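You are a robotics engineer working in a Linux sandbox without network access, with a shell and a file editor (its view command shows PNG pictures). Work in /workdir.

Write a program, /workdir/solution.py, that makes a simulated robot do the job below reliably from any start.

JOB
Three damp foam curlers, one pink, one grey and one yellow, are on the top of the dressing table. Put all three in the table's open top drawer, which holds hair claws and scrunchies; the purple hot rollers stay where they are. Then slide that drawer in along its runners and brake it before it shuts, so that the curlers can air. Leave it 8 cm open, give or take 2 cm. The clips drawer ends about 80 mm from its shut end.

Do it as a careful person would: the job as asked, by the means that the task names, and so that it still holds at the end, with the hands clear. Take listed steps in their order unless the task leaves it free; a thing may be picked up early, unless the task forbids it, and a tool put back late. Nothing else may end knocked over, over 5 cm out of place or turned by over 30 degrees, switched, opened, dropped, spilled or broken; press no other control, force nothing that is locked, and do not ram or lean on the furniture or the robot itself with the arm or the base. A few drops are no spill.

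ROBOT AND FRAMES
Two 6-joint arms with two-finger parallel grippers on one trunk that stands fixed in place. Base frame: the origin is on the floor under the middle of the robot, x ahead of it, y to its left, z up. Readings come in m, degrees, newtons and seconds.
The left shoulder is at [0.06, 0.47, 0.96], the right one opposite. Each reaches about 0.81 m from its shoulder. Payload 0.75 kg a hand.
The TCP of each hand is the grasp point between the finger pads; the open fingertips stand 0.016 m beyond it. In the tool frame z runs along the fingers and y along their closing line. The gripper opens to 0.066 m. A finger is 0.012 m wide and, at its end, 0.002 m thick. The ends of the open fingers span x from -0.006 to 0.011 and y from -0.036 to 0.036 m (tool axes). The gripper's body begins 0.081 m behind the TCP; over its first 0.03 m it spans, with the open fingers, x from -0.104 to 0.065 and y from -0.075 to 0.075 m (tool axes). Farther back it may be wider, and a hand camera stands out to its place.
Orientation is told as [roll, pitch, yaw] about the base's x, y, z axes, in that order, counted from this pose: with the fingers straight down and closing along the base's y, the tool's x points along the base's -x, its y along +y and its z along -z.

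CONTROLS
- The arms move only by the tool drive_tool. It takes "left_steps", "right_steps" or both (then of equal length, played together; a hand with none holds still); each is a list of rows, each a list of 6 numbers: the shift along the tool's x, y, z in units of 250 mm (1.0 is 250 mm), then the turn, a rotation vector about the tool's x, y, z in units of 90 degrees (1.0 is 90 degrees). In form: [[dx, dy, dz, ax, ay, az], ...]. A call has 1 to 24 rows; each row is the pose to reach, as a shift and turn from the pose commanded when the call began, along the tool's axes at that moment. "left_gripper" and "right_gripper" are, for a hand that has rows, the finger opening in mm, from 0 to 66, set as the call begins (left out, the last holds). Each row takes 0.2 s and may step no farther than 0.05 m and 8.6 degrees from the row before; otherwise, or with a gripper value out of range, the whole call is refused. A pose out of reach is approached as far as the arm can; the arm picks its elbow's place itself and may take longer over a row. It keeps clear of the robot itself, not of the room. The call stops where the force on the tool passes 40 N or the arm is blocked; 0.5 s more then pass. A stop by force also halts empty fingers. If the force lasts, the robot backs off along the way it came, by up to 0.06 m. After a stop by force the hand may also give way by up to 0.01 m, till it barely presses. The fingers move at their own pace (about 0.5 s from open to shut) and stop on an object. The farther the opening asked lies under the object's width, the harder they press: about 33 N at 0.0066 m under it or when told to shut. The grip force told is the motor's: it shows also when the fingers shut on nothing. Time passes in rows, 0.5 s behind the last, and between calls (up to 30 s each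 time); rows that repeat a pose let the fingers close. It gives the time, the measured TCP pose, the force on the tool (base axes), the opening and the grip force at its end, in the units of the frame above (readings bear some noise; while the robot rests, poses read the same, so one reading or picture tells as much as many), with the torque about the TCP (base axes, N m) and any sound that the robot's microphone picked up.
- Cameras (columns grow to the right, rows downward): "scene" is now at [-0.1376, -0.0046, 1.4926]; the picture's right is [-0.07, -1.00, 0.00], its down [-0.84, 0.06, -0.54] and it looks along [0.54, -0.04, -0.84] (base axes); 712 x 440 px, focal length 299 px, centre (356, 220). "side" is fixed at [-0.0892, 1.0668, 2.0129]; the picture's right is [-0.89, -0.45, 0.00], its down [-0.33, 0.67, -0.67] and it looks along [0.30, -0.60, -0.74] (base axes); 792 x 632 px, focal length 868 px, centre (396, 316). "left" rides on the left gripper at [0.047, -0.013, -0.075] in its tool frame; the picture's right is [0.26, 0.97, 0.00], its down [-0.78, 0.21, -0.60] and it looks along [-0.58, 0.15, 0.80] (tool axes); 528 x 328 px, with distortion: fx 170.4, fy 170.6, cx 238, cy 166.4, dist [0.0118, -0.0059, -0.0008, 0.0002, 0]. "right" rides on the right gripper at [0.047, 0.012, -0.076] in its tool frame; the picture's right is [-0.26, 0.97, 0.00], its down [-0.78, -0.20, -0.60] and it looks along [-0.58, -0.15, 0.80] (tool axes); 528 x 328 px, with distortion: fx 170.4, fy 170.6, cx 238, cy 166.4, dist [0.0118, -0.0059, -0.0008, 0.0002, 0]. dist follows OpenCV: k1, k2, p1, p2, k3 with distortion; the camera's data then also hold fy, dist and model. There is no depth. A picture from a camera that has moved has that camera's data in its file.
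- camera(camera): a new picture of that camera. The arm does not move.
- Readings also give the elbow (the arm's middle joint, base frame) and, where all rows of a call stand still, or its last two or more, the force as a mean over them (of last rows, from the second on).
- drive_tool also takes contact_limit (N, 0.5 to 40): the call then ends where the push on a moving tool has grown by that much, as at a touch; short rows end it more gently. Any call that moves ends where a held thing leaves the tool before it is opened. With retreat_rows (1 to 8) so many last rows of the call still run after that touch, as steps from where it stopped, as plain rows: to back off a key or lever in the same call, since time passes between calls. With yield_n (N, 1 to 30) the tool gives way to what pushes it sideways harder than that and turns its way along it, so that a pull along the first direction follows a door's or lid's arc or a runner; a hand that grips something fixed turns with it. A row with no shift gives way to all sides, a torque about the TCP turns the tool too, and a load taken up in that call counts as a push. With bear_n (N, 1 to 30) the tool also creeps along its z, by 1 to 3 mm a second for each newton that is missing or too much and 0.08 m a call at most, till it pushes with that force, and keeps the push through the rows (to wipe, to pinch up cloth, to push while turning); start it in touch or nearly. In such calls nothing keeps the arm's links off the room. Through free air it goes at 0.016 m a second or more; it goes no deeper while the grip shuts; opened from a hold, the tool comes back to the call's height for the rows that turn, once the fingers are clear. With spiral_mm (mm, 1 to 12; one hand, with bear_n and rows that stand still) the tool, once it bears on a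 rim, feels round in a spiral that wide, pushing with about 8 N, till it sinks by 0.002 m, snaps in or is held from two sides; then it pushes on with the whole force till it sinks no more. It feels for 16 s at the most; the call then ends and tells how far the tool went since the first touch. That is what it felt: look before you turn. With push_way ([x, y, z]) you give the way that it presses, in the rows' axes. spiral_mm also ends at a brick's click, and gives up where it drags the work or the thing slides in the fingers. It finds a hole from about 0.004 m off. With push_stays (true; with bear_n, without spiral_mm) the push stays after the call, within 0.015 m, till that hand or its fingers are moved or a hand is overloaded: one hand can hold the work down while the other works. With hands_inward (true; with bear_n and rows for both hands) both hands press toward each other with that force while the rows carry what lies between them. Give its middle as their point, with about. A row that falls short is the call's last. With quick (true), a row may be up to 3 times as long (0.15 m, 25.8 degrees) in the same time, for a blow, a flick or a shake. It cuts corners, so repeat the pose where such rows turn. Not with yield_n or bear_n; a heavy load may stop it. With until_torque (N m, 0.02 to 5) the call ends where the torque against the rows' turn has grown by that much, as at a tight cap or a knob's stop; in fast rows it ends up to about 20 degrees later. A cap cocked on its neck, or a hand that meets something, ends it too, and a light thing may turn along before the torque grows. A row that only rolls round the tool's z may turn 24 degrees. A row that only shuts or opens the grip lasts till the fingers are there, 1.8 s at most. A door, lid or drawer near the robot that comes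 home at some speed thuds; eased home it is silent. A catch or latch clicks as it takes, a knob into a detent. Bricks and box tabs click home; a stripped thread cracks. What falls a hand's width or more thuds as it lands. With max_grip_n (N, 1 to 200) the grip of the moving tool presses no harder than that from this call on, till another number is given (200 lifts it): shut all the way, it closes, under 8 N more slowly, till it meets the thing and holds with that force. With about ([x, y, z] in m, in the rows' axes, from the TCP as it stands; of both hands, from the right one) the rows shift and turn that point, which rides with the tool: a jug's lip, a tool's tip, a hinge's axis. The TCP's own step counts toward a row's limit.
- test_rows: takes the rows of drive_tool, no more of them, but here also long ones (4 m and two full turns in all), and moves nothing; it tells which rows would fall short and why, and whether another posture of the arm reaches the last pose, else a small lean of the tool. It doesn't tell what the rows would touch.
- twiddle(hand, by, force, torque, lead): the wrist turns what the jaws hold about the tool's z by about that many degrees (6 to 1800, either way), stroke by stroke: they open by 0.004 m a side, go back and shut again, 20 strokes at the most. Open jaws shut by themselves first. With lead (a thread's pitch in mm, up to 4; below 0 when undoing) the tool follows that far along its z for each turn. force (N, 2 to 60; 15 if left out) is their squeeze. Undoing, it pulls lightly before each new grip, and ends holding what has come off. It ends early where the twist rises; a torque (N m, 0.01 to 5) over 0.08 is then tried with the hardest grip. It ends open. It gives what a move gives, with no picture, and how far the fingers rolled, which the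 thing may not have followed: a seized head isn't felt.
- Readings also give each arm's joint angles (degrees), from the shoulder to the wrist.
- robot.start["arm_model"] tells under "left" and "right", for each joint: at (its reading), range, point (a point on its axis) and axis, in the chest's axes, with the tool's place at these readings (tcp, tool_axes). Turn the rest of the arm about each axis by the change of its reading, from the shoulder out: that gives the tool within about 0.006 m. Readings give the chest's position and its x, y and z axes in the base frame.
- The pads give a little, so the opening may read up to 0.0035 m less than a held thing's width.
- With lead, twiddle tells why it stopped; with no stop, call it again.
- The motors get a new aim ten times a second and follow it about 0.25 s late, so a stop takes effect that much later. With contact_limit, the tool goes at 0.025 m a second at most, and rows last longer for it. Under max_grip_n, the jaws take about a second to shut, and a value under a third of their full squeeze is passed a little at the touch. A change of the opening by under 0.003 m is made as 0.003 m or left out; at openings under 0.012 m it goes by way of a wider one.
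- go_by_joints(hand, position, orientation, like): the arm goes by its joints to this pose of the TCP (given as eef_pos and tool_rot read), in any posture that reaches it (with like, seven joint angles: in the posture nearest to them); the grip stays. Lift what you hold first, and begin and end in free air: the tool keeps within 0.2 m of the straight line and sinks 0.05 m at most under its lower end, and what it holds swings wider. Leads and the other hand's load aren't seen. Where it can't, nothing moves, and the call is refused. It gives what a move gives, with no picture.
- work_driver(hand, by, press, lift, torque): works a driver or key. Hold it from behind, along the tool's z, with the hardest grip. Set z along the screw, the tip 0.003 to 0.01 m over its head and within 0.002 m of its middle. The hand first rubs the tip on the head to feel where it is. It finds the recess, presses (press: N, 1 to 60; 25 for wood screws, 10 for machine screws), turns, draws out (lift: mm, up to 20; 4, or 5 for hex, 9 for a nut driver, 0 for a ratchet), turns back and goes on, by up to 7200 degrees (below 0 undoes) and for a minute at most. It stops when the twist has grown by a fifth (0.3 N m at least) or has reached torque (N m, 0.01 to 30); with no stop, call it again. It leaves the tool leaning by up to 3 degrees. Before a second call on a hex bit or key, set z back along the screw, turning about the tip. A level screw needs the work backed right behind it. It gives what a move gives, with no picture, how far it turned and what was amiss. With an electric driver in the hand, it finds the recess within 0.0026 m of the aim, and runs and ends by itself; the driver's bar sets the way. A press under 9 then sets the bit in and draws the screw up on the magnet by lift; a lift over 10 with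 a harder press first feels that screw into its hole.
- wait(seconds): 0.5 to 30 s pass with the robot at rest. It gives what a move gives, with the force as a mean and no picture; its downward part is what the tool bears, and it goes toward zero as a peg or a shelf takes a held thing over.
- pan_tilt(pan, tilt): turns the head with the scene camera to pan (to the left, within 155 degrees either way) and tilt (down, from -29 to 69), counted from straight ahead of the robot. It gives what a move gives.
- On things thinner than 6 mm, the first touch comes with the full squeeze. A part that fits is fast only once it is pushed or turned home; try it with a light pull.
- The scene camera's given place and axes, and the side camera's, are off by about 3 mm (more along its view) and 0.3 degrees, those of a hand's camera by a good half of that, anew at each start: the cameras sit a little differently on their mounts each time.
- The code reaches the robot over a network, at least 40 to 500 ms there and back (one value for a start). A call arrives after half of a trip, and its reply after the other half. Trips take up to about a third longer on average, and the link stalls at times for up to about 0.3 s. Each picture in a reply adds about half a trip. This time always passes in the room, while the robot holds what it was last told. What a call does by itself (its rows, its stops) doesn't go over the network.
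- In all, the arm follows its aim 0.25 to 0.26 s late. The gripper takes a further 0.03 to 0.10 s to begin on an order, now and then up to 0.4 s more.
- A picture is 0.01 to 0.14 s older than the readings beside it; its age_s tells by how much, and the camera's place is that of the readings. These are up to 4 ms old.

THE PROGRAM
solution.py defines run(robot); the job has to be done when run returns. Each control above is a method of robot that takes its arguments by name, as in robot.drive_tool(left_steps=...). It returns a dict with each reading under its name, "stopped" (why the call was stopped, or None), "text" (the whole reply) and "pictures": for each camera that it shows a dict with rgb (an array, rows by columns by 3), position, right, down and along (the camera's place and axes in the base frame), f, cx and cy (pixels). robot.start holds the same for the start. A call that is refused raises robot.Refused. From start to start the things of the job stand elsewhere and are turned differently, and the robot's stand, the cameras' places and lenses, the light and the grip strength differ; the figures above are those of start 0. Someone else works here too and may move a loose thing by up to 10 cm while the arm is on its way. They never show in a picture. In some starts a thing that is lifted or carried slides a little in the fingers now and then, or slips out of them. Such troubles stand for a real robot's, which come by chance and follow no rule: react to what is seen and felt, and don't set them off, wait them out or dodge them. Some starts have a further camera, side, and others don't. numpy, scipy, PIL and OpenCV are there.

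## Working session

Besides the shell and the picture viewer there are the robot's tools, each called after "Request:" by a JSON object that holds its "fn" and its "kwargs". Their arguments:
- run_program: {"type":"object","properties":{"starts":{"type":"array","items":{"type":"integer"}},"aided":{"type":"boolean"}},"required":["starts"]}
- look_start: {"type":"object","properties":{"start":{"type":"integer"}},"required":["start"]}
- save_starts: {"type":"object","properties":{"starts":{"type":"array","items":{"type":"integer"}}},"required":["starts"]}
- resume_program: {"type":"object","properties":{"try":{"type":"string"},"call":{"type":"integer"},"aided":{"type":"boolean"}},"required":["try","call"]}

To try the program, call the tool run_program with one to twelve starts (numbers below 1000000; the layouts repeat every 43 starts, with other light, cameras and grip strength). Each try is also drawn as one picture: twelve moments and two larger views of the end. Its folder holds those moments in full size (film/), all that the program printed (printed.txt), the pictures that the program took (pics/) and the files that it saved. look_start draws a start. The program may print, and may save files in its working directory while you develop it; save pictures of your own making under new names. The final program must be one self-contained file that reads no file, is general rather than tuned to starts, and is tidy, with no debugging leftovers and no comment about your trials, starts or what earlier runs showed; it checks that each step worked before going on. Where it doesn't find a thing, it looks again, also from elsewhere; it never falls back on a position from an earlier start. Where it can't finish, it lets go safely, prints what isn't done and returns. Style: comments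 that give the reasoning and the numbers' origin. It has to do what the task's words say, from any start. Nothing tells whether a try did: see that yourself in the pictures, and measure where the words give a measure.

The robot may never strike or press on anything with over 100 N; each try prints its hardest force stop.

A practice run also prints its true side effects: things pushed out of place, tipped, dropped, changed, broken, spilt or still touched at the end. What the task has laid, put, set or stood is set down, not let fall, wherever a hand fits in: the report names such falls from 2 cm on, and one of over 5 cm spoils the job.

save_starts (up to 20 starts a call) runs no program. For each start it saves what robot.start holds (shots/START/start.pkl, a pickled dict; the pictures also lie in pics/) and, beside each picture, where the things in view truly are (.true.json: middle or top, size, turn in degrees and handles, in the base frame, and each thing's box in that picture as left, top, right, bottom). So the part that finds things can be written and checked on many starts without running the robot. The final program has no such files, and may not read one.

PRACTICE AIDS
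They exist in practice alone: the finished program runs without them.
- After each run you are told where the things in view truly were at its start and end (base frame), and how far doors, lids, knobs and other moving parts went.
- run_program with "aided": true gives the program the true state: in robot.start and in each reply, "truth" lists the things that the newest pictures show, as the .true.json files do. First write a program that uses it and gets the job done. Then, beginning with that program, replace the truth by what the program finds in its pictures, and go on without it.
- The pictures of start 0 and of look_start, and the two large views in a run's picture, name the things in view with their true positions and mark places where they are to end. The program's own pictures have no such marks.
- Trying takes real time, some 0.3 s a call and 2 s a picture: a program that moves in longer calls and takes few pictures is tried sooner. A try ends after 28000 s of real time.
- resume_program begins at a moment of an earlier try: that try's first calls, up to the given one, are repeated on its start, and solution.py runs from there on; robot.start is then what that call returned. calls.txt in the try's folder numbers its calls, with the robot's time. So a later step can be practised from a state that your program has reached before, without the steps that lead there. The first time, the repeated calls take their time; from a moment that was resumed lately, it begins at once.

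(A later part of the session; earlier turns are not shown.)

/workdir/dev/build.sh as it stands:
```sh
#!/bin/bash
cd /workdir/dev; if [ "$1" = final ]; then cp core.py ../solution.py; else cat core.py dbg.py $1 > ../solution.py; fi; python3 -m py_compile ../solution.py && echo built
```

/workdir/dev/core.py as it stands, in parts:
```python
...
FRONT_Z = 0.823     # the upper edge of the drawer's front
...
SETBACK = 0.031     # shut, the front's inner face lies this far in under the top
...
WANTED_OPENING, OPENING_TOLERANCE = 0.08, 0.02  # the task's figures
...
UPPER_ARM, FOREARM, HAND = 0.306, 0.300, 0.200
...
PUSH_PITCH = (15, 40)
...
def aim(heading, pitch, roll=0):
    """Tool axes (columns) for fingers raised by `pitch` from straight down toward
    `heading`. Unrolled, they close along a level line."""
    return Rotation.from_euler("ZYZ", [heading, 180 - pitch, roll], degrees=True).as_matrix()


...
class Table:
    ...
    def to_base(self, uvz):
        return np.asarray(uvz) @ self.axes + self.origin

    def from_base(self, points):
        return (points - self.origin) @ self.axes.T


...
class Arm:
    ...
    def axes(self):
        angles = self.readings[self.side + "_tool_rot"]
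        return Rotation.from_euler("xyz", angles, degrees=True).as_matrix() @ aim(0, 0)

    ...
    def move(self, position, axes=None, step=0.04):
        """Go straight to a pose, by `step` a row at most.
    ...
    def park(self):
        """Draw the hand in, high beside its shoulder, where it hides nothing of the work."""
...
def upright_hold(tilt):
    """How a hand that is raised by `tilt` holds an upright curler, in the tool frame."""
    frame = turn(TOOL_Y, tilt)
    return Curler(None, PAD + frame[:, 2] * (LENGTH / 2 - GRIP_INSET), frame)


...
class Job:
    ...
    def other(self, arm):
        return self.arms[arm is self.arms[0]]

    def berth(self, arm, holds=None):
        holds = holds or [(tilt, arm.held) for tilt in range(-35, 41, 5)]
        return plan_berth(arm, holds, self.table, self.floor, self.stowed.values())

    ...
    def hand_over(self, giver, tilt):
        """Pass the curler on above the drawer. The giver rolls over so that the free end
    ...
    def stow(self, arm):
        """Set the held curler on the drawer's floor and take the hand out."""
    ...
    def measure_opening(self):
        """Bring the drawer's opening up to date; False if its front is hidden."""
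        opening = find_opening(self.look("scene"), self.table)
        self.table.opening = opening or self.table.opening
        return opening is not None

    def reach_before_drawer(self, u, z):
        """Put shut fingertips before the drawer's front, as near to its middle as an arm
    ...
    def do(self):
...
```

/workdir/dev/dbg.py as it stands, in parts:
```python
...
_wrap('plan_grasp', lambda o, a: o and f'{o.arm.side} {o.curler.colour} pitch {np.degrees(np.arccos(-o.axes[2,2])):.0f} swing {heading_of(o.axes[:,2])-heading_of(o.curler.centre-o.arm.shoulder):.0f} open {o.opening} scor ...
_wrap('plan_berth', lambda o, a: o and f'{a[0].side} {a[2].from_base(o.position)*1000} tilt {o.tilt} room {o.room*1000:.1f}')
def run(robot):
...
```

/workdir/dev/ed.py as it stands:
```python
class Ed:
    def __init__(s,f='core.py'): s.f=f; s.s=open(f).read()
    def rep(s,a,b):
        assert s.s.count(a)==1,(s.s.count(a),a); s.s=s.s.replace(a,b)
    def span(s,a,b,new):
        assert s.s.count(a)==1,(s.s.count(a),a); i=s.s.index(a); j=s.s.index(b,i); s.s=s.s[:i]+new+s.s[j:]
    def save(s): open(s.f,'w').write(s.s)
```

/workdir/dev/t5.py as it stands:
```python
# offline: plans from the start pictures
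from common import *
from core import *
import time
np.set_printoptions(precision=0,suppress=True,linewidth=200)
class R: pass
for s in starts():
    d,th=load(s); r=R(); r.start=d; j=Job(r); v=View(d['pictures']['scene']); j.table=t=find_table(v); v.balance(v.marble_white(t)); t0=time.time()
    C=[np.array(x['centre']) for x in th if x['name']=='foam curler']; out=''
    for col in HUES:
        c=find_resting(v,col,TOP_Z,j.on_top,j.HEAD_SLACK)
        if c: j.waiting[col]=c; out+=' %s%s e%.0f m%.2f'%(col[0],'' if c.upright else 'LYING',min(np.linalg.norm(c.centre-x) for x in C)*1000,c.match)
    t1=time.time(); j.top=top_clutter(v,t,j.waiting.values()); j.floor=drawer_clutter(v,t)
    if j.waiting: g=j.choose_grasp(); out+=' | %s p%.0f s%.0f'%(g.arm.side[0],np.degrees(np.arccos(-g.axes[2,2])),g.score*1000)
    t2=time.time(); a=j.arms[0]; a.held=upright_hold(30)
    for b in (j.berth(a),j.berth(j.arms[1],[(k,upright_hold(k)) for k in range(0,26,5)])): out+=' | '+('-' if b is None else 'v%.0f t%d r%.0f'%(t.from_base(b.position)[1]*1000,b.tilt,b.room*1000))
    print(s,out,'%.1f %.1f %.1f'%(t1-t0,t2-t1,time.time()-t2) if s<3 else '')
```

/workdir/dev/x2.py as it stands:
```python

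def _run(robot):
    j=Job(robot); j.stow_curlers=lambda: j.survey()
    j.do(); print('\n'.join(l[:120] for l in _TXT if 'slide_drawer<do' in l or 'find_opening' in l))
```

Request:
{"fn": "run_program", "kwargs": {"starts": [14], "aided": true}}

```text
start 14: the program crashed; ended at 9 s after 6 calls; force stops 0; side effects: none; picture: runs/010_start14/film.png
truly, at the start (base frame, m): foam curler middle [0.732, 0.324, 0.891], turned -69.0 degrees; clips drawer top [0.636, -0.029, 0.665], turned -86.0 degrees; foam curler middle [0.628, 0.266, 0.891], turned 174.0 degrees; foam curler middle [0.663, 0.329, 0.891], turned -92.0 degrees; clips drawer middle [0.568, -0.034, 0.699], slid to 0.21 (shut 0.0, open 0.385); nail polish cap middle [0.662, -0.097, 0.902], turned -86.0 degrees; makeup brush middle [0.62, 0.079, 0.866], turned -86.0 degrees; nail polish bottle middle [0.662, -0.097, 0.879], turned -86.0 degrees; scrunchie middle [0.451, -0.069, 0.675], turned -83.0 degrees; scrunchie middle [0.446, 0.033, 0.675], turned -88.0 degrees; hair claw jaw middle [0.414, 0.121, 0.68], turned to -0.0 degrees (shut 0.0, open 42.0)
truly, at the end (base frame, m): foam curler middle [0.732, 0.324, 0.891], turned -69.0 degrees; clips drawer top [0.636, -0.029, 0.665], turned -86.0 degrees; foam curler middle [0.628, 0.266, 0.891], turned 174.0 degrees; foam curler middle [0.663, 0.329, 0.891], turned -92.0 degrees; clips drawer middle [0.568, -0.034, 0.699], slid to 0.21 (shut 0.0, open 0.385); hot roller middle [0.622, 0.652, 0.891], turned -86.0 degrees; rechargeable battery middle [0.601, 0.52, 0.867], turned -86.0 degrees; hot roller middle [0.618, 0.721, 0.891], turned -86.0 degrees
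truly, parts that move: clips drawer slides from 0 (shut) to 385 (open) mm: 210 at the start, 210 to 210 on the way, 210 at the end; hair claw jaw turns from 0 (shut) to 42 (open) degrees: -0 at the start, -0 to -0 on the way, -0 at the end
Traceback (most recent call last):
  File "solution.py", line 1230, in run
    try: _run(_R(robot))
         ~~~~^^^^^^^^^^^
  File "solution.py", line 1238, in _run
    j.do(); print('\n'.join(l[:120] for l in _TXT if 'slide_drawer<do' in l or 'find_opening' in l))
    ~~~~^^
  File "solution.py", line 1120, in do
    raise Mishap("not all curlers could be taken from the top")
<run_path>.Mishap: not all curlers could be taken from the top
```

```bash
cd /workdir/dev; python3 - <<'E'
from ed import Ed
e=Ed()
e.rep('"position axes tilt room score"','"position axes tilt score"')
e.rep("tilt, min(room, spare) - 1e-3 * askew, score)","tilt, score)")
e.span('''        """Stow the held curler, by the other hand''',"        self.stow(arm)\n",'''        """Stow the held curler, by the other hand if that one has a clearly better berth."""
        own = self.berth(arm)
        passed = self.berth(self.other(arm), [(t, upright_hold(t)) for t in range(0, 26, 5)])
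        if passed and (own is None or passed.score > own.score + 0.016):  # 0.004 m of room
            arm = self.hand_over(arm, passed.tilt)
''')
e.save()
E
sed -i 's/room {o.room\*1000/score {o.score*1000/' dbg.py; sed -i 's/b.room/b.score/' t5.py; sed -i 's/lambda: j.survey()/lambda: (j.survey(), j.waiting.clear())/' x2.py; ./build.sh x2.py
```

```text
built
```

Request:
{"fn": "run_program", "kwargs": {"starts": [14], "aided": true}}

```text
start 14: the program ran to its end; ended at 64 s after 47 calls; force stops 0; side effects: none; picture: runs/011_start14/film.png
truly, at the start (base frame, m): foam curler middle [0.732, 0.324, 0.891], turned -69.0 degrees; clips drawer top [0.636, -0.029, 0.665], turned -86.0 degrees; foam curler middle [0.628, 0.266, 0.891], turned 174.0 degrees; foam curler middle [0.663, 0.329, 0.891], turned -92.0 degrees; clips drawer middle [0.568, -0.034, 0.699], slid to 0.21 (shut 0.0, open 0.385); nail polish cap middle [0.662, -0.097, 0.902], turned -86.0 degrees; makeup brush middle [0.62, 0.079, 0.866], turned -86.0 degrees; nail polish bottle middle [0.662, -0.097, 0.879], turned -86.0 degrees; scrunchie middle [0.451, -0.069, 0.675], turned -83.0 degrees; scrunchie middle [0.446, 0.033, 0.675], turned -88.0 degrees; hair claw jaw middle [0.414, 0.121, 0.68], turned to -0.0 degrees (shut 0.0, open 42.0)
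truly, at the end (base frame, m): foam curler middle [0.732, 0.324, 0.891], turned -69.0 degrees; foam curler middle [0.628, 0.266, 0.891], turned 174.0 degrees; foam curler middle [0.663, 0.329, 0.891], turned -92.0 degrees; clips drawer middle [0.697, -0.025, 0.699], slid to 0.0802 (shut 0.0, open 0.385); hot roller middle [0.622, 0.652, 0.891], turned -86.0 degrees; rechargeable battery middle [0.601, 0.52, 0.867], turned -86.0 degrees; hot roller middle [0.618, 0.721, 0.891], turned -86.0 degrees
truly, parts that move: clips drawer slides from 0 (shut) to 385 (open) mm: 210 at the start, 80.2 to 210 on the way, 80.2 at the end; hair claw jaw turns from 0 (shut) to 42 (open) degrees: -0 at the start, -0 to -0 on the way, -0 at the end; hair claw jaw turns from 0 (shut) to 42 (open) degrees: -0 at the start, -0 to -0 on the way, -0 at the end; hair claw jaw turns from 0 (shut) to 42 (open) degrees: -0 at the start, -0 to -0 on the way, -0 at the end; hair claw jaw turns from 0 (shut) to 42 (open) degrees: -0 at the start, -0 to -0 on the way, -0 at the end; hair claw jaw turns from 0 (shut) to 42 (open) degrees: -0 at the start, -0 to -0 on the way, -0 at the end; hair claw jaw turns from 0 (shut) to 42 (open) degrees: -0 at the start, -0 to -0 on the way, -0 at the end; hair claw jaw turns from 0 (shut) to 42 (open) degrees: -0 at the start, -0 to -0 on the way, -0 at the end
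27.3 r slide_drawer<do at [-212    0  805] err [ 4.8 -0.1 -0.9] 1deg F [-2  2  7] op 0.0 q [ 61  37  86 -27  46  75] 
     find_opening 0.2111 
29.5 r slide_drawer<do at [-200    4  802] err [13.1  4.5 -3.3] 1deg F [-13   0   9] op 0.0 q [ 62  39  88 -40  43  86] 
     find_opening 0.1948 
31.6 r slide_drawer<do at [-179    5  800] err [7.2 5.9 1.8] 1deg F [-14   4   3] op 0.0001 q [ 62  40  89 -56  40 100] 
     find_opening 0.1698 
33.1 r slide_drawer<do at [-181  -12  806] err [-17.  -13.    4.7] 2deg F [ -7 -10  -2] op 0.0 q [ 55  40  79 -17  51  6
35.2 r slide_drawer<do at [-170    1  809] err [11.1  1.2 -7.9] 2deg F [-22 -18   8] op 0.0 q [ 57  41  78 -25  48  69] 
     find_opening 0.1691 
37.2 r slide_drawer<do at [-144    4  808] err [-1.1  4.6 -0.7] 0deg F [-13  -3   8] op 0.0 q [ 57  43  79 -38  43  78] 
     find_opening None 
39.2 r slide_drawer<do at [-121    7  805] err [ 2.3  7.4 -0.3] 1deg F [-15   0   5] op 0.0 q [ 57  45  80 -56  40  94] 
     find_opening 0.1114 
41.0 r slide_drawer<do at [-126  -11  812] err [-16.1 -11.5  -1.9] 2deg F [-14 -17   1] op 0.0 q [ 50  46  66 -14  56  5
42.6 r slide_drawer<do at [-112   -1  806] err [ 4.7 -1.8 -1. ] 1deg F [-16 -18   5] op 0.0 q [ 51  48  64 -20  53  58] 
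     find_opening 0.1114 
44.4 r slide_drawer<do at [-100    6  803] err [ 8.1  6.1 -0.2] 1deg F [-13  -3  10] op 0.0 q [ 52  50  64 -27  49  63] 
     find_opening 0.098 
45.9 r slide_drawer<do at [-93   7 802] err [5.1 7.2 2. ] 1deg F [-3 11  5] op 0.0 q [ 52  50  66 -32  46  67] 
     find_opening 0.0885 
47.7 r slide_drawer<do at [-93   6 800] err [8.5 7.  2.5] 1deg F [-1 21  1] op 0.0004 q [ 53  49  68 -36  44  71] 
     find_opening 0.0885 
50.2 r slide_drawer<do at [-94   4 799] err [9.1 4.2 2.8] 1deg F [-1 24 -4] op 0.0 q [ 53  49  69 -38  43  73] 
     find_opening 0.088 
52.3 r slide_drawer<do at [-94   1 799] err [8.3 1.7 3.2] 1deg F [-2 26 -8] op 0.0 q [ 53  48  71 -41  42  76] 
     find_opening 0.0875 
54.0 r slide_drawer<do at [-91   0 800] err [ 5.9 -0.5  3.8] 1deg F [ -2  29 -10] op 0.0 q [ 53  48  71 -43  42  78] 
     find_opening 0.0839 
55.8 r slide_drawer<do at [-88  -2 801] err [ 4.8 -2.1  2.9] 1deg F [ -4  23 -13] op 0.0 q [ 53  48  72 -46  42  80] 
     find_opening 0.0798 
57.6 r slide_drawer<do at [-99 -26 840] err [-38.2 -24.2   6.1] 4deg F [12 16 -7] op 0.0 q [ 54  40  81 -51  42  87] 
     find_opening 0.0803
```

```bash
cd /workdir/dev; python3 - <<'E'
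from ed import Ed
e=Ed()
e.span("        u, z, pitch = -table.gap - trail","    def do(self):",'''        first, z = -table.gap - trail - 0.023, FRONT_Z - 0.016
        arm = self.reach_before_drawer(first, z)
        u, v, _ = table.from_base(arm.position)
        hanging = aim(table.heading, PUSH_PITCH[0])
        try:
            for _ in range(30):
                rest = table.opening - WANTED_OPENING
                if rest < OPENING_TOLERANCE / 4:
                    break
                stroke = np.clip(0.7 * rest, 0.007, 0.025)
                pitch = np.degrees(np.arcsin(arm.axes[:, 2] @ table.inward + stroke / HAND))
                if pitch > PUSH_PITCH[1]:  # off the front, bring the wrist up for a new swing
                    arm.move(table.to_base([u - 0.03, v, z]), hanging)
                    u, v, _ = table.from_base(arm.position)
                    continue
                arm.move(table.to_base([u + stroke, v, z]), aim(table.heading, pitch),
                         step=min(0.006, stroke / 3))
                (u, v, _), before = table.from_base(arm.position), table.opening
                table.opening = min(before, SETBACK - u - trail)  # holds while the front is hidden
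                if self.measure_opening() and table.opening < before - 0.003:
                    trail = -table.gap - u
        finally:
            arm.move(table.to_base([max(u - 0.05, first), v, z + 0.01]), hanging, step=0.015)
            arm.park()

''')
e.rep("PUSH_PITCH = (15, 40)","PUSH_PITCH = (15, 48)")
e.rep("        return arm, v\n","        return arm\n")
e.rep("Returns that arm and the place along the front.","Returns that arm.")
e.save()
E
./build.sh
```

```text
built
```

Request:
{"fn": "run_program", "kwargs": {"starts": [27,15,11,22,7,10,31,30], "aided": true}}

```text
start 27: the program ran to its end; ended at 334 s after 193 calls; force stops 0; side effects: none; picture: runs/012_start27/film.png
truly, at the start (base frame, m): foam curler middle [0.582, 0.139, 0.891], turned 2.0 degrees; clips drawer top [0.56, -0.2, 0.665], turned -95.0 degrees; foam curler middle [0.608, 0.205, 0.891], turned 179.0 degrees; foam curler middle [0.709, 0.101, 0.891], turned 77.0 degrees; clips drawer middle [0.492, -0.195, 0.699], slid to 0.21 (shut 0.0, open 0.385); hot roller middle [0.657, 0.614, 0.891], turned -95.0 degrees; powder compact lid middle [0.658, 0.745, 0.875], turned to -0.0 degrees (shut 0.0, open 125.0); makeup brush middle [0.56, -0.091, 0.866], turned -95.0 degrees; powder compact middle [0.658, 0.745, 0.866], turned -81.0 degrees; hot roller middle [0.652, 0.545, 0.891], turned -95.0 degrees; nail polish cap middle [0.575, -0.272, 0.902], turned -95.0 degrees; nail polish bottle middle [0.575, -0.272, 0.879], turned -95.0 degrees; hot roller middle [0.646, 0.475, 0.891], turned -95.0 degrees; scrunchie middle [0.381, -0.111, 0.675], turned -97.0 degrees; hair claw jaw middle [0.362, -0.02, 0.68], turned to -0.0 degrees (shut 0.0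, open 42.0); hair claw middle [0.38, -0.022, 0.688], turned -99.0 degrees
truly, at the end (base frame, m): foam curler middle [0.564, -0.174, 0.696], turned 11.0 degrees; foam curler middle [0.556, -0.215, 0.696], turned 162.0 degrees; foam curler middle [0.556, -0.261, 0.696], turned -117.0 degrees; clips drawer middle [0.616, -0.205, 0.699], slid to 0.0856 (shut 0.0, open 0.385); hairbrush middle [0.519, -0.668, 0.88], turned -92.0 degrees; wax warmer dial middle [0.62, -0.725, 0.904], turned to 0.0 degrees (shut 0.0, open 180.0)
truly, parts that move: clips drawer slides from 0 (shut) to 385 (open) mm: 210 at the start, 85.6 to 210 on the way, 85.6 at the end; powder compact lid turns from 0 (shut) to 125 (open) degrees: -0 at the start, -0 to -0 on the way, -0 at the end; hair claw jaw turns from 0 (shut) to 42 (open) degrees: -0 at the start, -0 to -0 on the way, -0 at the end; hair claw jaw turns from 0 (shut) to 42 (open) degrees: -0 at the start, -0 to -0 on the way, -0 at the end; hair claw jaw turns from 0 (shut) to 42 (open) degrees: -0 at the start, -0 to -0 on the way, -0 at the end; wax warmer dial turns from 0 (shut) to 180 (open) degrees: 0 at the start, 0 to 0 on the way, 0 at the end; mirror light key slides from 0 (shut) to 2 (open) mm: -0 at the start, -0 to -0 on the way, -0 at the end; battery cover turns from 0 (shut) to 100 (open) degrees: -0 at the start, -0 to -0 on the way, -0 at the end
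Done: the curlers are in the drawer, 85 mm open.

start 15: the program ran to its end; ended at 322 s after 195 calls; force stops 0; side effects: none; picture: runs/012_start15/film.png
truly, at the start (base frame, m): foam curler middle [0.549, 0.211, 0.891], turned -76.0 degrees; clips drawer top [0.602, -0.129, 0.665], turned -85.0 degrees; foam curler middle [0.609, 0.237, 0.891], turned -4.0 degrees; foam curler middle [0.752, 0.216, 0.891], turned 2.0 degrees; clips drawer middle [0.534, -0.134, 0.699], slid to 0.21 (shut 0.0, open 0.385); makeup brush middle [0.584, -0.021, 0.866], turned -85.0 degrees; nail polish cap middle [0.628, -0.197, 0.902], turned -85.0 degrees; rechargeable battery middle [0.559, 0.419, 0.867], turned -85.0 degrees; nail polish bottle middle [0.628, -0.197, 0.879], turned -85.0 degrees; hair claw jaw middle [0.378, 0.018, 0.68], turned to -0.0 degrees (shut 0.0, open 42.0); scrunchie middle [0.411, -0.07, 0.675], turned -87.0 degrees; hair claw middle [0.396, 0.018, 0.688], turned -90.0 degrees; scrunchie middle [0.418, -0.171, 0.675], turned -82.0 degrees; hair claw jaw middle [0.436, 0.022, 0.68], turned to -0.0 degrees (shut 0.0, open 42.0); hair claw middle [0.454, 0.023, 0.688], turned -84.0 degrees
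truly, at the end (base frame, m): foam curler middle [0.599, -0.115, 0.696], turned 72.0 degrees; foam curler middle [0.605, -0.176, 0.696], turned -14.0 degrees; foam curler middle [0.61, -0.235, 0.696], turned -17.0 degrees; clips drawer middle [0.659, -0.124, 0.699], slid to 0.0848 (shut 0.0, open 0.385); hot roller middle [0.573, 0.621, 0.891], turned -85.0 degrees; hot roller middle [0.567, 0.691, 0.891], turned -85.0 degrees; hot roller middle [0.578, 0.552, 0.891], turned -85.0 degrees; rechargeable battery middle [0.559, 0.419, 0.867], turned -85.0 degrees; powder compact lid middle [0.547, 0.82, 0.875], turned to -0.0 degrees (shut 0.0, open 125.0)
truly, parts that move: clips drawer slides from 0 (shut) to 385 (open) mm: 210 at the start, 84.8 to 210 on the way, 84.8 at the end; hair claw jaw turns from 0 (shut) to 42 (open) degrees: -0 at the start, -0 to -0 on the way, -0 at the end; hair claw jaw turns from 0 (shut) to 42 (open) degrees: -0 at the start, -0 to -0 on the way, -0 at the end; hair claw jaw turns from 0 (shut) to 42 (open) degrees: -0 at the start, -0 to -0 on the way, -0 at the end; powder compact lid turns from 0 (shut) to 125 (open) degrees: -0 at the start, -0 to -0 on the way, -0 at the end; battery cover turns from 0 (shut) to 100 (open) degrees: -0 at the start, -0 to -0 on the way, -0 at the end; mirror light key slides from 0 (shut) to 2 (open) mm: -0 at the start, -0 to -0 on the way, -0 at the end; hair claw jaw turns from 0 (shut) to 42 (open) degrees: -0 at the start, -0 to -0 on the way, -0 at the end
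Done: the curlers are in the drawer, 83 mm open.

start 11: the program ran to its end; ended at 271 s after 126 calls; force stops 1, the hardest at 40 N; side effects: none; picture: runs/012_start11/film.png
truly, at the start (base frame, m): foam curler middle [0.661, 0.172, 0.891], turned 100.0 degrees; clips drawer top [0.617, -0.145, 0.665], turned -87.0 degrees; foam curler middle [0.626, 0.241, 0.891], turned -85.0 degrees; foam curler middle [0.747, 0.21, 0.891], turned -5.0 degrees; clips drawer middle [0.548, -0.149, 0.699], slid to 0.21 (shut 0.0, open 0.385); hot roller middle [0.604, 0.675, 0.891], turned -87.0 degrees; powder compact lid middle [0.587, 0.805, 0.875], turned to -0.0 degrees (shut 0.0, open 125.0); powder compact middle [0.587, 0.805, 0.866], turned -73.0 degrees; hot roller middle [0.608, 0.606, 0.891], turned -87.0 degrees; hot roller middle [0.612, 0.536, 0.891], turned -87.0 degrees; makeup brush middle [0.602, -0.037, 0.866], turned -87.0 degrees; nail polish cap middle [0.641, -0.214, 0.902], turned -87.0 degrees; scrunchie middle [0.428, -0.081, 0.675], turned -89.0 degrees; hair claw middle [0.414, 0.007, 0.688], turned -91.0 degrees; nail polish bottle middle [0.641, -0.214, 0.879], turned -87.0 degrees; scrunchie middle [0.431, -0.183, 0.675], turned -84.0 degrees
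truly, at the end (base frame, m): foam curler middle [0.497, -0.17, 0.696], turned -110.0 degrees; clips drawer top [0.617, -0.145, 0.665], turned -87.0 degrees; foam curler middle [0.491, -0.126, 0.696], turned 70.0 degrees; foam curler middle [0.723, 0.224, 0.891], turned -18.0 degrees; clips drawer middle [0.548, -0.149, 0.699], slid to 0.21 (shut 0.0, open 0.385); hot roller middle [0.608, 0.606, 0.891], turned -87.0 degrees; hot roller middle [0.604, 0.675, 0.891], turned -87.0 degrees; hot roller middle [0.612, 0.536, 0.891], turned -87.0 degrees
truly, parts that move: clips drawer slides from 0 (shut) to 385 (open) mm: 210 at the start, 210 to 210 on the way, 210 at the end; powder compact lid turns from 0 (shut) to 125 (open) degrees: -0 at the start, -0 to -0 on the way, -0 at the end; hair claw jaw turns from 0 (shut) to 42 (open) degrees: -0 at the start, -0 to -0 on the way, -0 at the end; battery cover turns from 0 (shut) to 100 (open) degrees: -0 at the start, -0 to -0 on the way, -0 at the end; mirror light key slides from 0 (shut) to 2 (open) mm: -0 at the start, -0 to -0 on the way, -0 at the end; makeup mirror head turns from 0 (shut) to 40 (open) degrees: 0 at the start, 0 to 0 on the way, 0 at the end; hot roller switch turns from -8 (shut) to 8 (open) degrees: -8 at the start, -8 to -8 on the way, -8 at the end; hair dryer switch slides from 0 (shut) to 16 (open) mm: -0 at the start, -0 to -0 on the way, -0 at the end
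Giving up: the left arm was stopped in row 2 (left hand): the force on the tool passed its limit at 40 N (the readings are from after the stop); the commanded pose is now the measured one.
Not done: the grey curler is not seen in the drawer; the drawer does not stand 8 cm open.

start 22: the program ran to its end; ended at 348 s after 182 calls; force stops 0; side effects: none; picture: runs/012_start22/film.png
truly, at the start (base frame, m): foam curler middle [0.725, 0.245, 0.891], turned 27.0 degrees; clips drawer top [0.591, -0.119, 0.665], turned -88.0 degrees; foam curler middle [0.587, 0.354, 0.891], turned -84.0 degrees; foam curler middle [0.593, 0.191, 0.891], turned 98.0 degrees; clips drawer middle [0.522, -0.122, 0.699], slid to 0.21 (shut 0.0, open 0.385); makeup brush middle [0.578, -0.011, 0.866], turned -88.0 degrees; nail polish cap middle [0.615, -0.188, 0.902], turned -88.0 degrees; nail polish bottle middle [0.615, -0.188, 0.879], turned -88.0 degrees; rechargeable battery middle [0.57, 0.43, 0.867], turned -88.0 degrees; hair claw jaw middle [0.373, 0.036, 0.68], turned to -0.0 degrees (shut 0.0, open 42.0); hair claw middle [0.391, 0.035, 0.688], turned -92.0 degrees; hair claw jaw middle [0.431, 0.037, 0.68], turned to -0.0 degrees (shut 0.0, open 42.0); hair claw middle [0.449, 0.039, 0.688], turned -86.0 degrees; scrunchie middle [0.403, -0.053, 0.675], turned -90.0 degrees
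truly, at the end (base frame, m): foam curler middle [0.597, -0.174, 0.696], turned -46.0 degrees; foam curler middle [0.598, -0.127, 0.696], turned 118.0 degrees; foam curler middle [0.595, -0.088, 0.696], turned -120.0 degrees; clips drawer middle [0.648, -0.117, 0.699], slid to 0.0843 (shut 0.0, open 0.385); hot roller middle [0.592, 0.631, 0.891], turned -88.0 degrees; hot roller middle [0.595, 0.561, 0.891], turned -88.0 degrees; hot roller middle [0.589, 0.701, 0.891], turned -88.0 degrees; hairbrush middle [0.607, -0.589, 0.88], turned -85.0 degrees; rechargeable battery middle [0.57, 0.43, 0.867], turned -88.0 degrees
truly, parts that move: clips drawer slides from 0 (shut) to 385 (open) mm: 210 at the start, 84.3 to 210 on the way, 84.3 at the end; hair claw jaw turns from 0 (shut) to 42 (open) degrees: -0 at the start, -0 to -0 on the way, -0 at the end; hair claw jaw turns from 0 (shut) to 42 (open) degrees: -0 at the start, -0 to -0 on the way, -0 at the end; hair claw jaw turns from 0 (shut) to 42 (open) degrees: -0 at the start, -0 to -0 on the way, -0 at the end; mirror light key slides from 0 (shut) to 2 (open) mm: -0 at the start, -0 to -0 on the way, -0 at the end; battery cover turns from 0 (shut) to 100 (open) degrees: -0 at the start, -0 to -0 on the way, -0 at the end; hair dryer switch slides from 0 (shut) to 16 (open) mm: -0 at the start, -0 to -0 on the way, -0 at the end; makeup mirror head turns from 0 (shut) to 40 (open) degrees: 0 at the start, 0 to 0 on the way, 0 at the end
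Done: the curlers are in the drawer, 83 mm open.

start 7: the program ran to its end; ended at 341 s after 208 calls; force stops 0; side effects: none; picture: runs/012_start7/film.png
truly, at the start (base frame, m): foam curler middle [0.658, 0.235, 0.891], turned -97.0 degrees; clips drawer top [0.612, -0.096, 0.665], turned -85.0 degrees; foam curler middle [0.55, 0.246, 0.891], turned 101.0 degrees; foam curler middle [0.726, 0.42, 0.891], turned 179.0 degrees; clips drawer middle [0.544, -0.103, 0.699], slid to 0.21 (shut 0.0, open 0.385); rechargeable battery middle [0.561, 0.451, 0.867], turned -85.0 degrees; makeup brush middle [0.593, 0.011, 0.866], turned -85.0 degrees; nail polish cap middle [0.64, -0.164, 0.902], turned -85.0 degrees; lipstick cap middle [0.651, 0.46, 0.911], turned -85.0 degrees; nail polish bottle middle [0.64, -0.164, 0.879], turned -85.0 degrees; lipstick middle [0.651, 0.46, 0.875], turned -85.0 degrees; scrunchie middle [0.421, -0.04, 0.675], turned -87.0 degrees; scrunchie middle [0.429, -0.141, 0.675], turned -81.0 degrees; hair claw jaw middle [0.386, 0.047, 0.68], turned to -0.0 degrees (shut 0.0, open 42.0); hair claw middle [0.404, 0.047, 0.688], turned -89.0 degrees; hair claw jaw middle [0.444, 0.052, 0.68], turned to -0.0 degrees (shut 0.0, open 42.0)
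truly, at the end (base frame, m): 
truly, parts that move: clips drawer slides from 0 (shut) to 385 (open) mm: 210 at the start, 83.6 to 210 on the way, 83.6 at the end; hair claw jaw turns from 0 (shut) to 42 (open) degrees: -0 at the start, -0 to -0 on the way, -0 at the end; hair claw jaw turns from 0 (shut) to 42 (open) degrees: -0 at the start, -0 to -0 on the way, -0 at the end; hair claw jaw turns from 0 (shut) to 42 (open) degrees: -0 at the start, -0 to -0 on the way, -0 at the end; battery cover turns from 0 (shut) to 100 (open) degrees: -0 at the start, -0 to -0 on the way, -0 at the end; mirror light key slides from 0 (shut) to 2 (open) mm: -0 at the start, -0 to -0 on the way, -0 at the end; hair claw jaw turns from 0 (shut) to 42 (open) degrees: -0 at the start, -0 to -0 on the way, -0 at the end; hair claw jaw turns from 0 (shut) to 42 (open) degrees: -0 at the start, -0 to -0 on the way, -0 at the end
Looking again: the pink curler is not before the left hand.
Done: the curlers are in the drawer, 82 mm open.

start 10: the program ran to its end; ended at 236 s after 136 calls; force stops 0; side effects: none; picture: runs/012_start10/film.png
truly, at the start (base frame, m): foam curler middle [0.423, 0.471, 0.891], turned -65.0 degrees; clips drawer top [0.555, 0.271, 0.665], turned -52.0 degrees; foam curler middle [0.334, 0.624, 0.891], turned 131.0 degrees; foam curler middle [0.393, 0.73, 0.891], turned 48.0 degrees; clips drawer middle [0.501, 0.229, 0.699], slid to 0.21 (shut 0.0, open 0.385); makeup brush middle [0.481, 0.351, 0.866], turned -52.0 degrees; hair dryer middle [0.635, 0.497, 0.885], turned 118.0 degrees; lipstick cap middle [0.287, 0.76, 0.911], turned -52.0 degrees; rechargeable battery middle [0.216, 0.704, 0.867], turned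 -52.0 degrees; lipstick middle [0.287, 0.76, 0.875], turned -52.0 degrees; hair dryer switch middle [0.666, 0.453, 0.911], slid to -0.0 (shut 0.0, open 0.016); nail polish cap middle [0.615, 0.229, 0.902], turned -52.0 degrees; makeup mirror head middle [0.525, 0.832, 1.06], turned to 0.0 degrees (shut 0.0, open 40.0); mirror light key middle [0.512, 0.748, 0.878], slid to -0.0 (shut 0.0, open 0.002); battery cover middle [0.467, 0.787, 0.894], turned to -0.0 degrees (shut 0.0, open 100.0)
truly, at the end (base frame, m): foam curler middle [0.565, 0.25, 0.696], turned -113.0 degrees; foam curler middle [0.531, 0.294, 0.696], turned 71.0 degrees; foam curler middle [0.595, 0.21, 0.696], turned -54.0 degrees; clips drawer middle [0.599, 0.306, 0.699], slid to 0.0855 (shut 0.0, open 0.385); lipstick cap middle [0.287, 0.76, 0.911], turned -52.0 degrees; rechargeable battery middle [0.216, 0.704, 0.867], turned -52.0 degrees; lipstick middle [0.287, 0.76, 0.875], turned -52.0 degrees; hot roller middle [0.16, 0.825, 0.891], turned -52.0 degrees; makeup mirror head middle [0.525, 0.832, 1.06], turned to 0.0 degrees (shut 0.0, open 40.0); battery cover middle [0.467, 0.787, 0.894], turned to -0.0 degrees (shut 0.0, open 100.0); mirror light key middle [0.512, 0.748, 0.878], slid to -0.0 (shut 0.0, open 0.002); hot roller middle [0.116, 0.88, 0.891], turned -52.0 degrees; hot roller switch middle [0.231, 0.92, 0.897], turned to -8.0 degrees (shut -8.0, open 8.0); lighted makeup mirror middle [0.5, 0.813, 0.945], turned -52.0 degrees; hot roller lid middle [0.273, 1.003, 0.955], turned to -0.0 degrees (shut 0.0, open 105.0); makeup brush middle [0.481, 0.351, 0.866], turned -52.0 degrees
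truly, parts that move: clips drawer slides from 0 (shut) to 385 (open) mm: 210 at the start, 85.5 to 210 on the way, 85.5 at the end; hair dryer switch slides from 0 (shut) to 16 (open) mm: -0 at the start, -0 to -0 on the way, -0 at the end; makeup mirror head turns from 0 (shut) to 40 (open) degrees: 0 at the start, 0 to 0 on the way, 0 at the end; mirror light key slides from 0 (shut) to 2 (open) mm: -0 at the start, -0 to -0 on the way, -0 at the end; battery cover turns from 0 (shut) to 100 (open) degrees: -0 at the start, -0 to -0 on the way, -0 at the end; hot roller switch turns from -8 (shut) to 8 (open) degrees: -8 at the start, -8 to -8 on the way, -8 at the end; hot roller lid turns from 0 (shut) to 105 (open) degrees: -0 at the start, -0 to -0 on the way, -0 at the end; hair claw jaw turns from 0 (shut) to 42 (open) degrees: -0 at the start, -0 to -0 on the way, -0 at the end
Looking again: the yellow curler is not before the left hand.
Done: the curlers are in the drawer, 85 mm open.

start 31: the program ran to its end; ended at 284 s after 164 calls; force stops 0; side effects: none; picture: runs/012_start31/film.png
truly, at the start (base frame, m): foam curler middle [0.574, 0.22, 0.891], turned 38.0 degrees; clips drawer top [0.545, -0.117, 0.665], turned -87.0 degrees; foam curler middle [0.526, 0.305, 0.891], turned 7.0 degrees; foam curler middle [0.634, 0.305, 0.891], turned 97.0 degrees; clips drawer middle [0.477, -0.12, 0.699], slid to 0.21 (shut 0.0, open 0.385); hot roller middle [0.532, 0.704, 0.891], turned -87.0 degrees; powder compact lid middle [0.515, 0.833, 0.875], turned to -0.0 degrees (shut 0.0, open 125.0); powder compact middle [0.515, 0.833, 0.866], turned -73.0 degrees; hot roller middle [0.535, 0.634, 0.891], turned -87.0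 degrees; makeup brush middle [0.531, -0.009, 0.866], turned -87.0 degrees; hot roller middle [0.539, 0.564, 0.891], turned -87.0 degrees; nail polish cap middle [0.57, -0.185, 0.902], turned -87.0 degrees; nail polish bottle middle [0.57, -0.185, 0.879], turned -87.0 degrees; steamer key middle [0.65, 0.878, 0.922], slid to -0.0 (shut 0.0, open 0.002); scrunchie middle [0.356, -0.053, 0.675], turned -89.0 degrees; hair claw jaw middle [0.325, 0.035, 0.68], turned to -0.0 degrees (shut 0.0, open 42.0)
truly, at the end (base frame, m): foam curler middle [0.544, -0.137, 0.696], turned -70.0 degrees; foam curler middle [0.54, -0.089, 0.696], turned -66.0 degrees; foam curler middle [0.544, -0.19, 0.696], turned -115.0 degrees; clips drawer middle [0.603, -0.114, 0.699], slid to 0.0841 (shut 0.0, open 0.385); hot roller middle [0.535, 0.634, 0.891], turned -87.0 degrees; hot roller middle [0.539, 0.564, 0.891], turned -87.0 degrees; hot roller middle [0.532, 0.704, 0.891], turned -87.0 degrees; hairbrush middle [0.568, -0.586, 0.88], turned -84.0 degrees; rechargeable battery middle [0.516, 0.432, 0.867], turned -87.0 degrees; powder compact lid middle [0.515, 0.833, 0.875], turned to -0.0 degrees (shut 0.0, open 125.0); powder compact middle [0.515, 0.833, 0.866], turned -73.0 degrees; lipstick cap middle [0.606, 0.437, 0.911], turned -87.0 degrees
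truly, parts that move: clips drawer slides from 0 (shut) to 385 (open) mm: 210 at the start, 84.1 to 210 on the way, 84.1 at the end; powder compact lid turns from 0 (shut) to 125 (open) degrees: -0 at the start, -0 to -0 on the way, -0 at the end; steamer key slides from 0 (shut) to 2 (open) mm: -0 at the start, -0 to -0 on the way, -0 at the end; hair claw jaw turns from 0 (shut) to 42 (open) degrees: -0 at the start, -0 to -0 on the way, -0 at the end; battery cover turns from 0 (shut) to 100 (open) degrees: -0 at the start, -0 to -0 on the way, -0 at the end; mirror light key slides from 0 (shut) to 2 (open) mm: -0 at the start, -0 to -0 on the way, -0 at the end; hot roller switch turns from -8 (shut) to 8 (open) degrees: -8 at the start, -8 to -8 on the way, -8 at the end; makeup mirror head turns from 0 (shut) to 40 (open) degrees: 0 at the start, 0 to 0 on the way, 0 at the end
Done: the curlers are in the drawer, 84 mm open.

start 30: the program ran to its end; ended at 237 s after 127 calls; force stops 0; side effects: none; picture: runs/012_start30/film.png
truly, at the start (base frame, m): foam curler middle [0.682, 0.402, 0.891], turned -164.0 degrees; clips drawer top [0.547, 0.046, 0.665], turned -88.0 degrees; foam curler middle [0.529, 0.522, 0.891], turned 97.0 degrees; foam curler middle [0.636, 0.549, 0.891], turned -175.0 degrees; clips drawer middle [0.479, 0.043, 0.699], slid to 0.21 (shut 0.0, open 0.385); hairbrush middle [0.565, -0.424, 0.88], turned -84.0 degrees; wax warmer dial middle [0.673, -0.467, 0.904], turned to 0.0 degrees (shut 0.0, open 180.0); makeup brush middle [0.533, 0.154, 0.866], turned -88.0 degrees; wax warmer middle [0.755, -0.436, 0.912], turned -88.0 degrees; wax warmer lid middle [0.788, -0.434, 0.975], turned to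 -0.0 degrees (shut 0.0, open 105.0); rechargeable battery middle [0.524, 0.595, 0.867], turned -88.0 degrees; straightener jaw middle [0.67, -0.179, 0.905], turned to 10.0 degrees (shut 0.0, open 10.0); lipstick cap middle [0.614, 0.599, 0.911], turned -88.0 degrees
truly, at the end (base frame, m): foam curler middle [0.513, 0.074, 0.68], turned 84.0 degrees; foam curler middle [0.551, 0.026, 0.696], turned -23.0 degrees; foam curler middle [0.55, -0.025, 0.696], turned 57.0 degrees; clips drawer middle [0.606, 0.048, 0.699], slid to 0.0822 (shut 0.0, open 0.385); rechargeable battery middle [0.524, 0.595, 0.867], turned -88.0 degrees; hot roller middle [0.548, 0.727, 0.891], turned -88.0 degrees; lipstick cap middle [0.614, 0.599, 0.911], turned -88.0 degrees; hot roller middle [0.545, 0.796, 0.891], turned -88.0 degrees; hairbrush middle [0.565, -0.424, 0.88], turned -84.0 degrees; lipstick middle [0.614, 0.599, 0.875], turned -88.0 degrees
truly, parts that move: clips drawer slides from 0 (shut) to 385 (open) mm: 210 at the start, 82.2 to 210 on the way, 82.2 at the end; wax warmer dial turns from 0 (shut) to 180 (open) degrees: 0 at the start, 0 to 0 on the way, 0 at the end; wax warmer lid turns from 0 (shut) to 105 (open) degrees: -0 at the start, -0 to -0 on the way, -0 at the end; straightener jaw turns from 0 (shut) to 10 (open) degrees: 10 at the start, 10 to 10 on the way, 10 at the end; mirror light key slides from 0 (shut) to 2 (open) mm: -0 at the start, -0 to -0 on the way, -0 at the end; battery cover turns from 0 (shut) to 100 (open) degrees: -0 at the start, -0 to -0 on the way, -0 at the end; makeup mirror head turns from 0 (shut) to 40 (open) degrees: 0 at the start, 0 to 0 on the way, 0 at the end; hair dryer switch slides from 0 (shut) to 16 (open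) mm: -0 at the start, -0 to -0 on the way, -0 at the end
Done: the curlers are in the drawer, 81 mm open.
```

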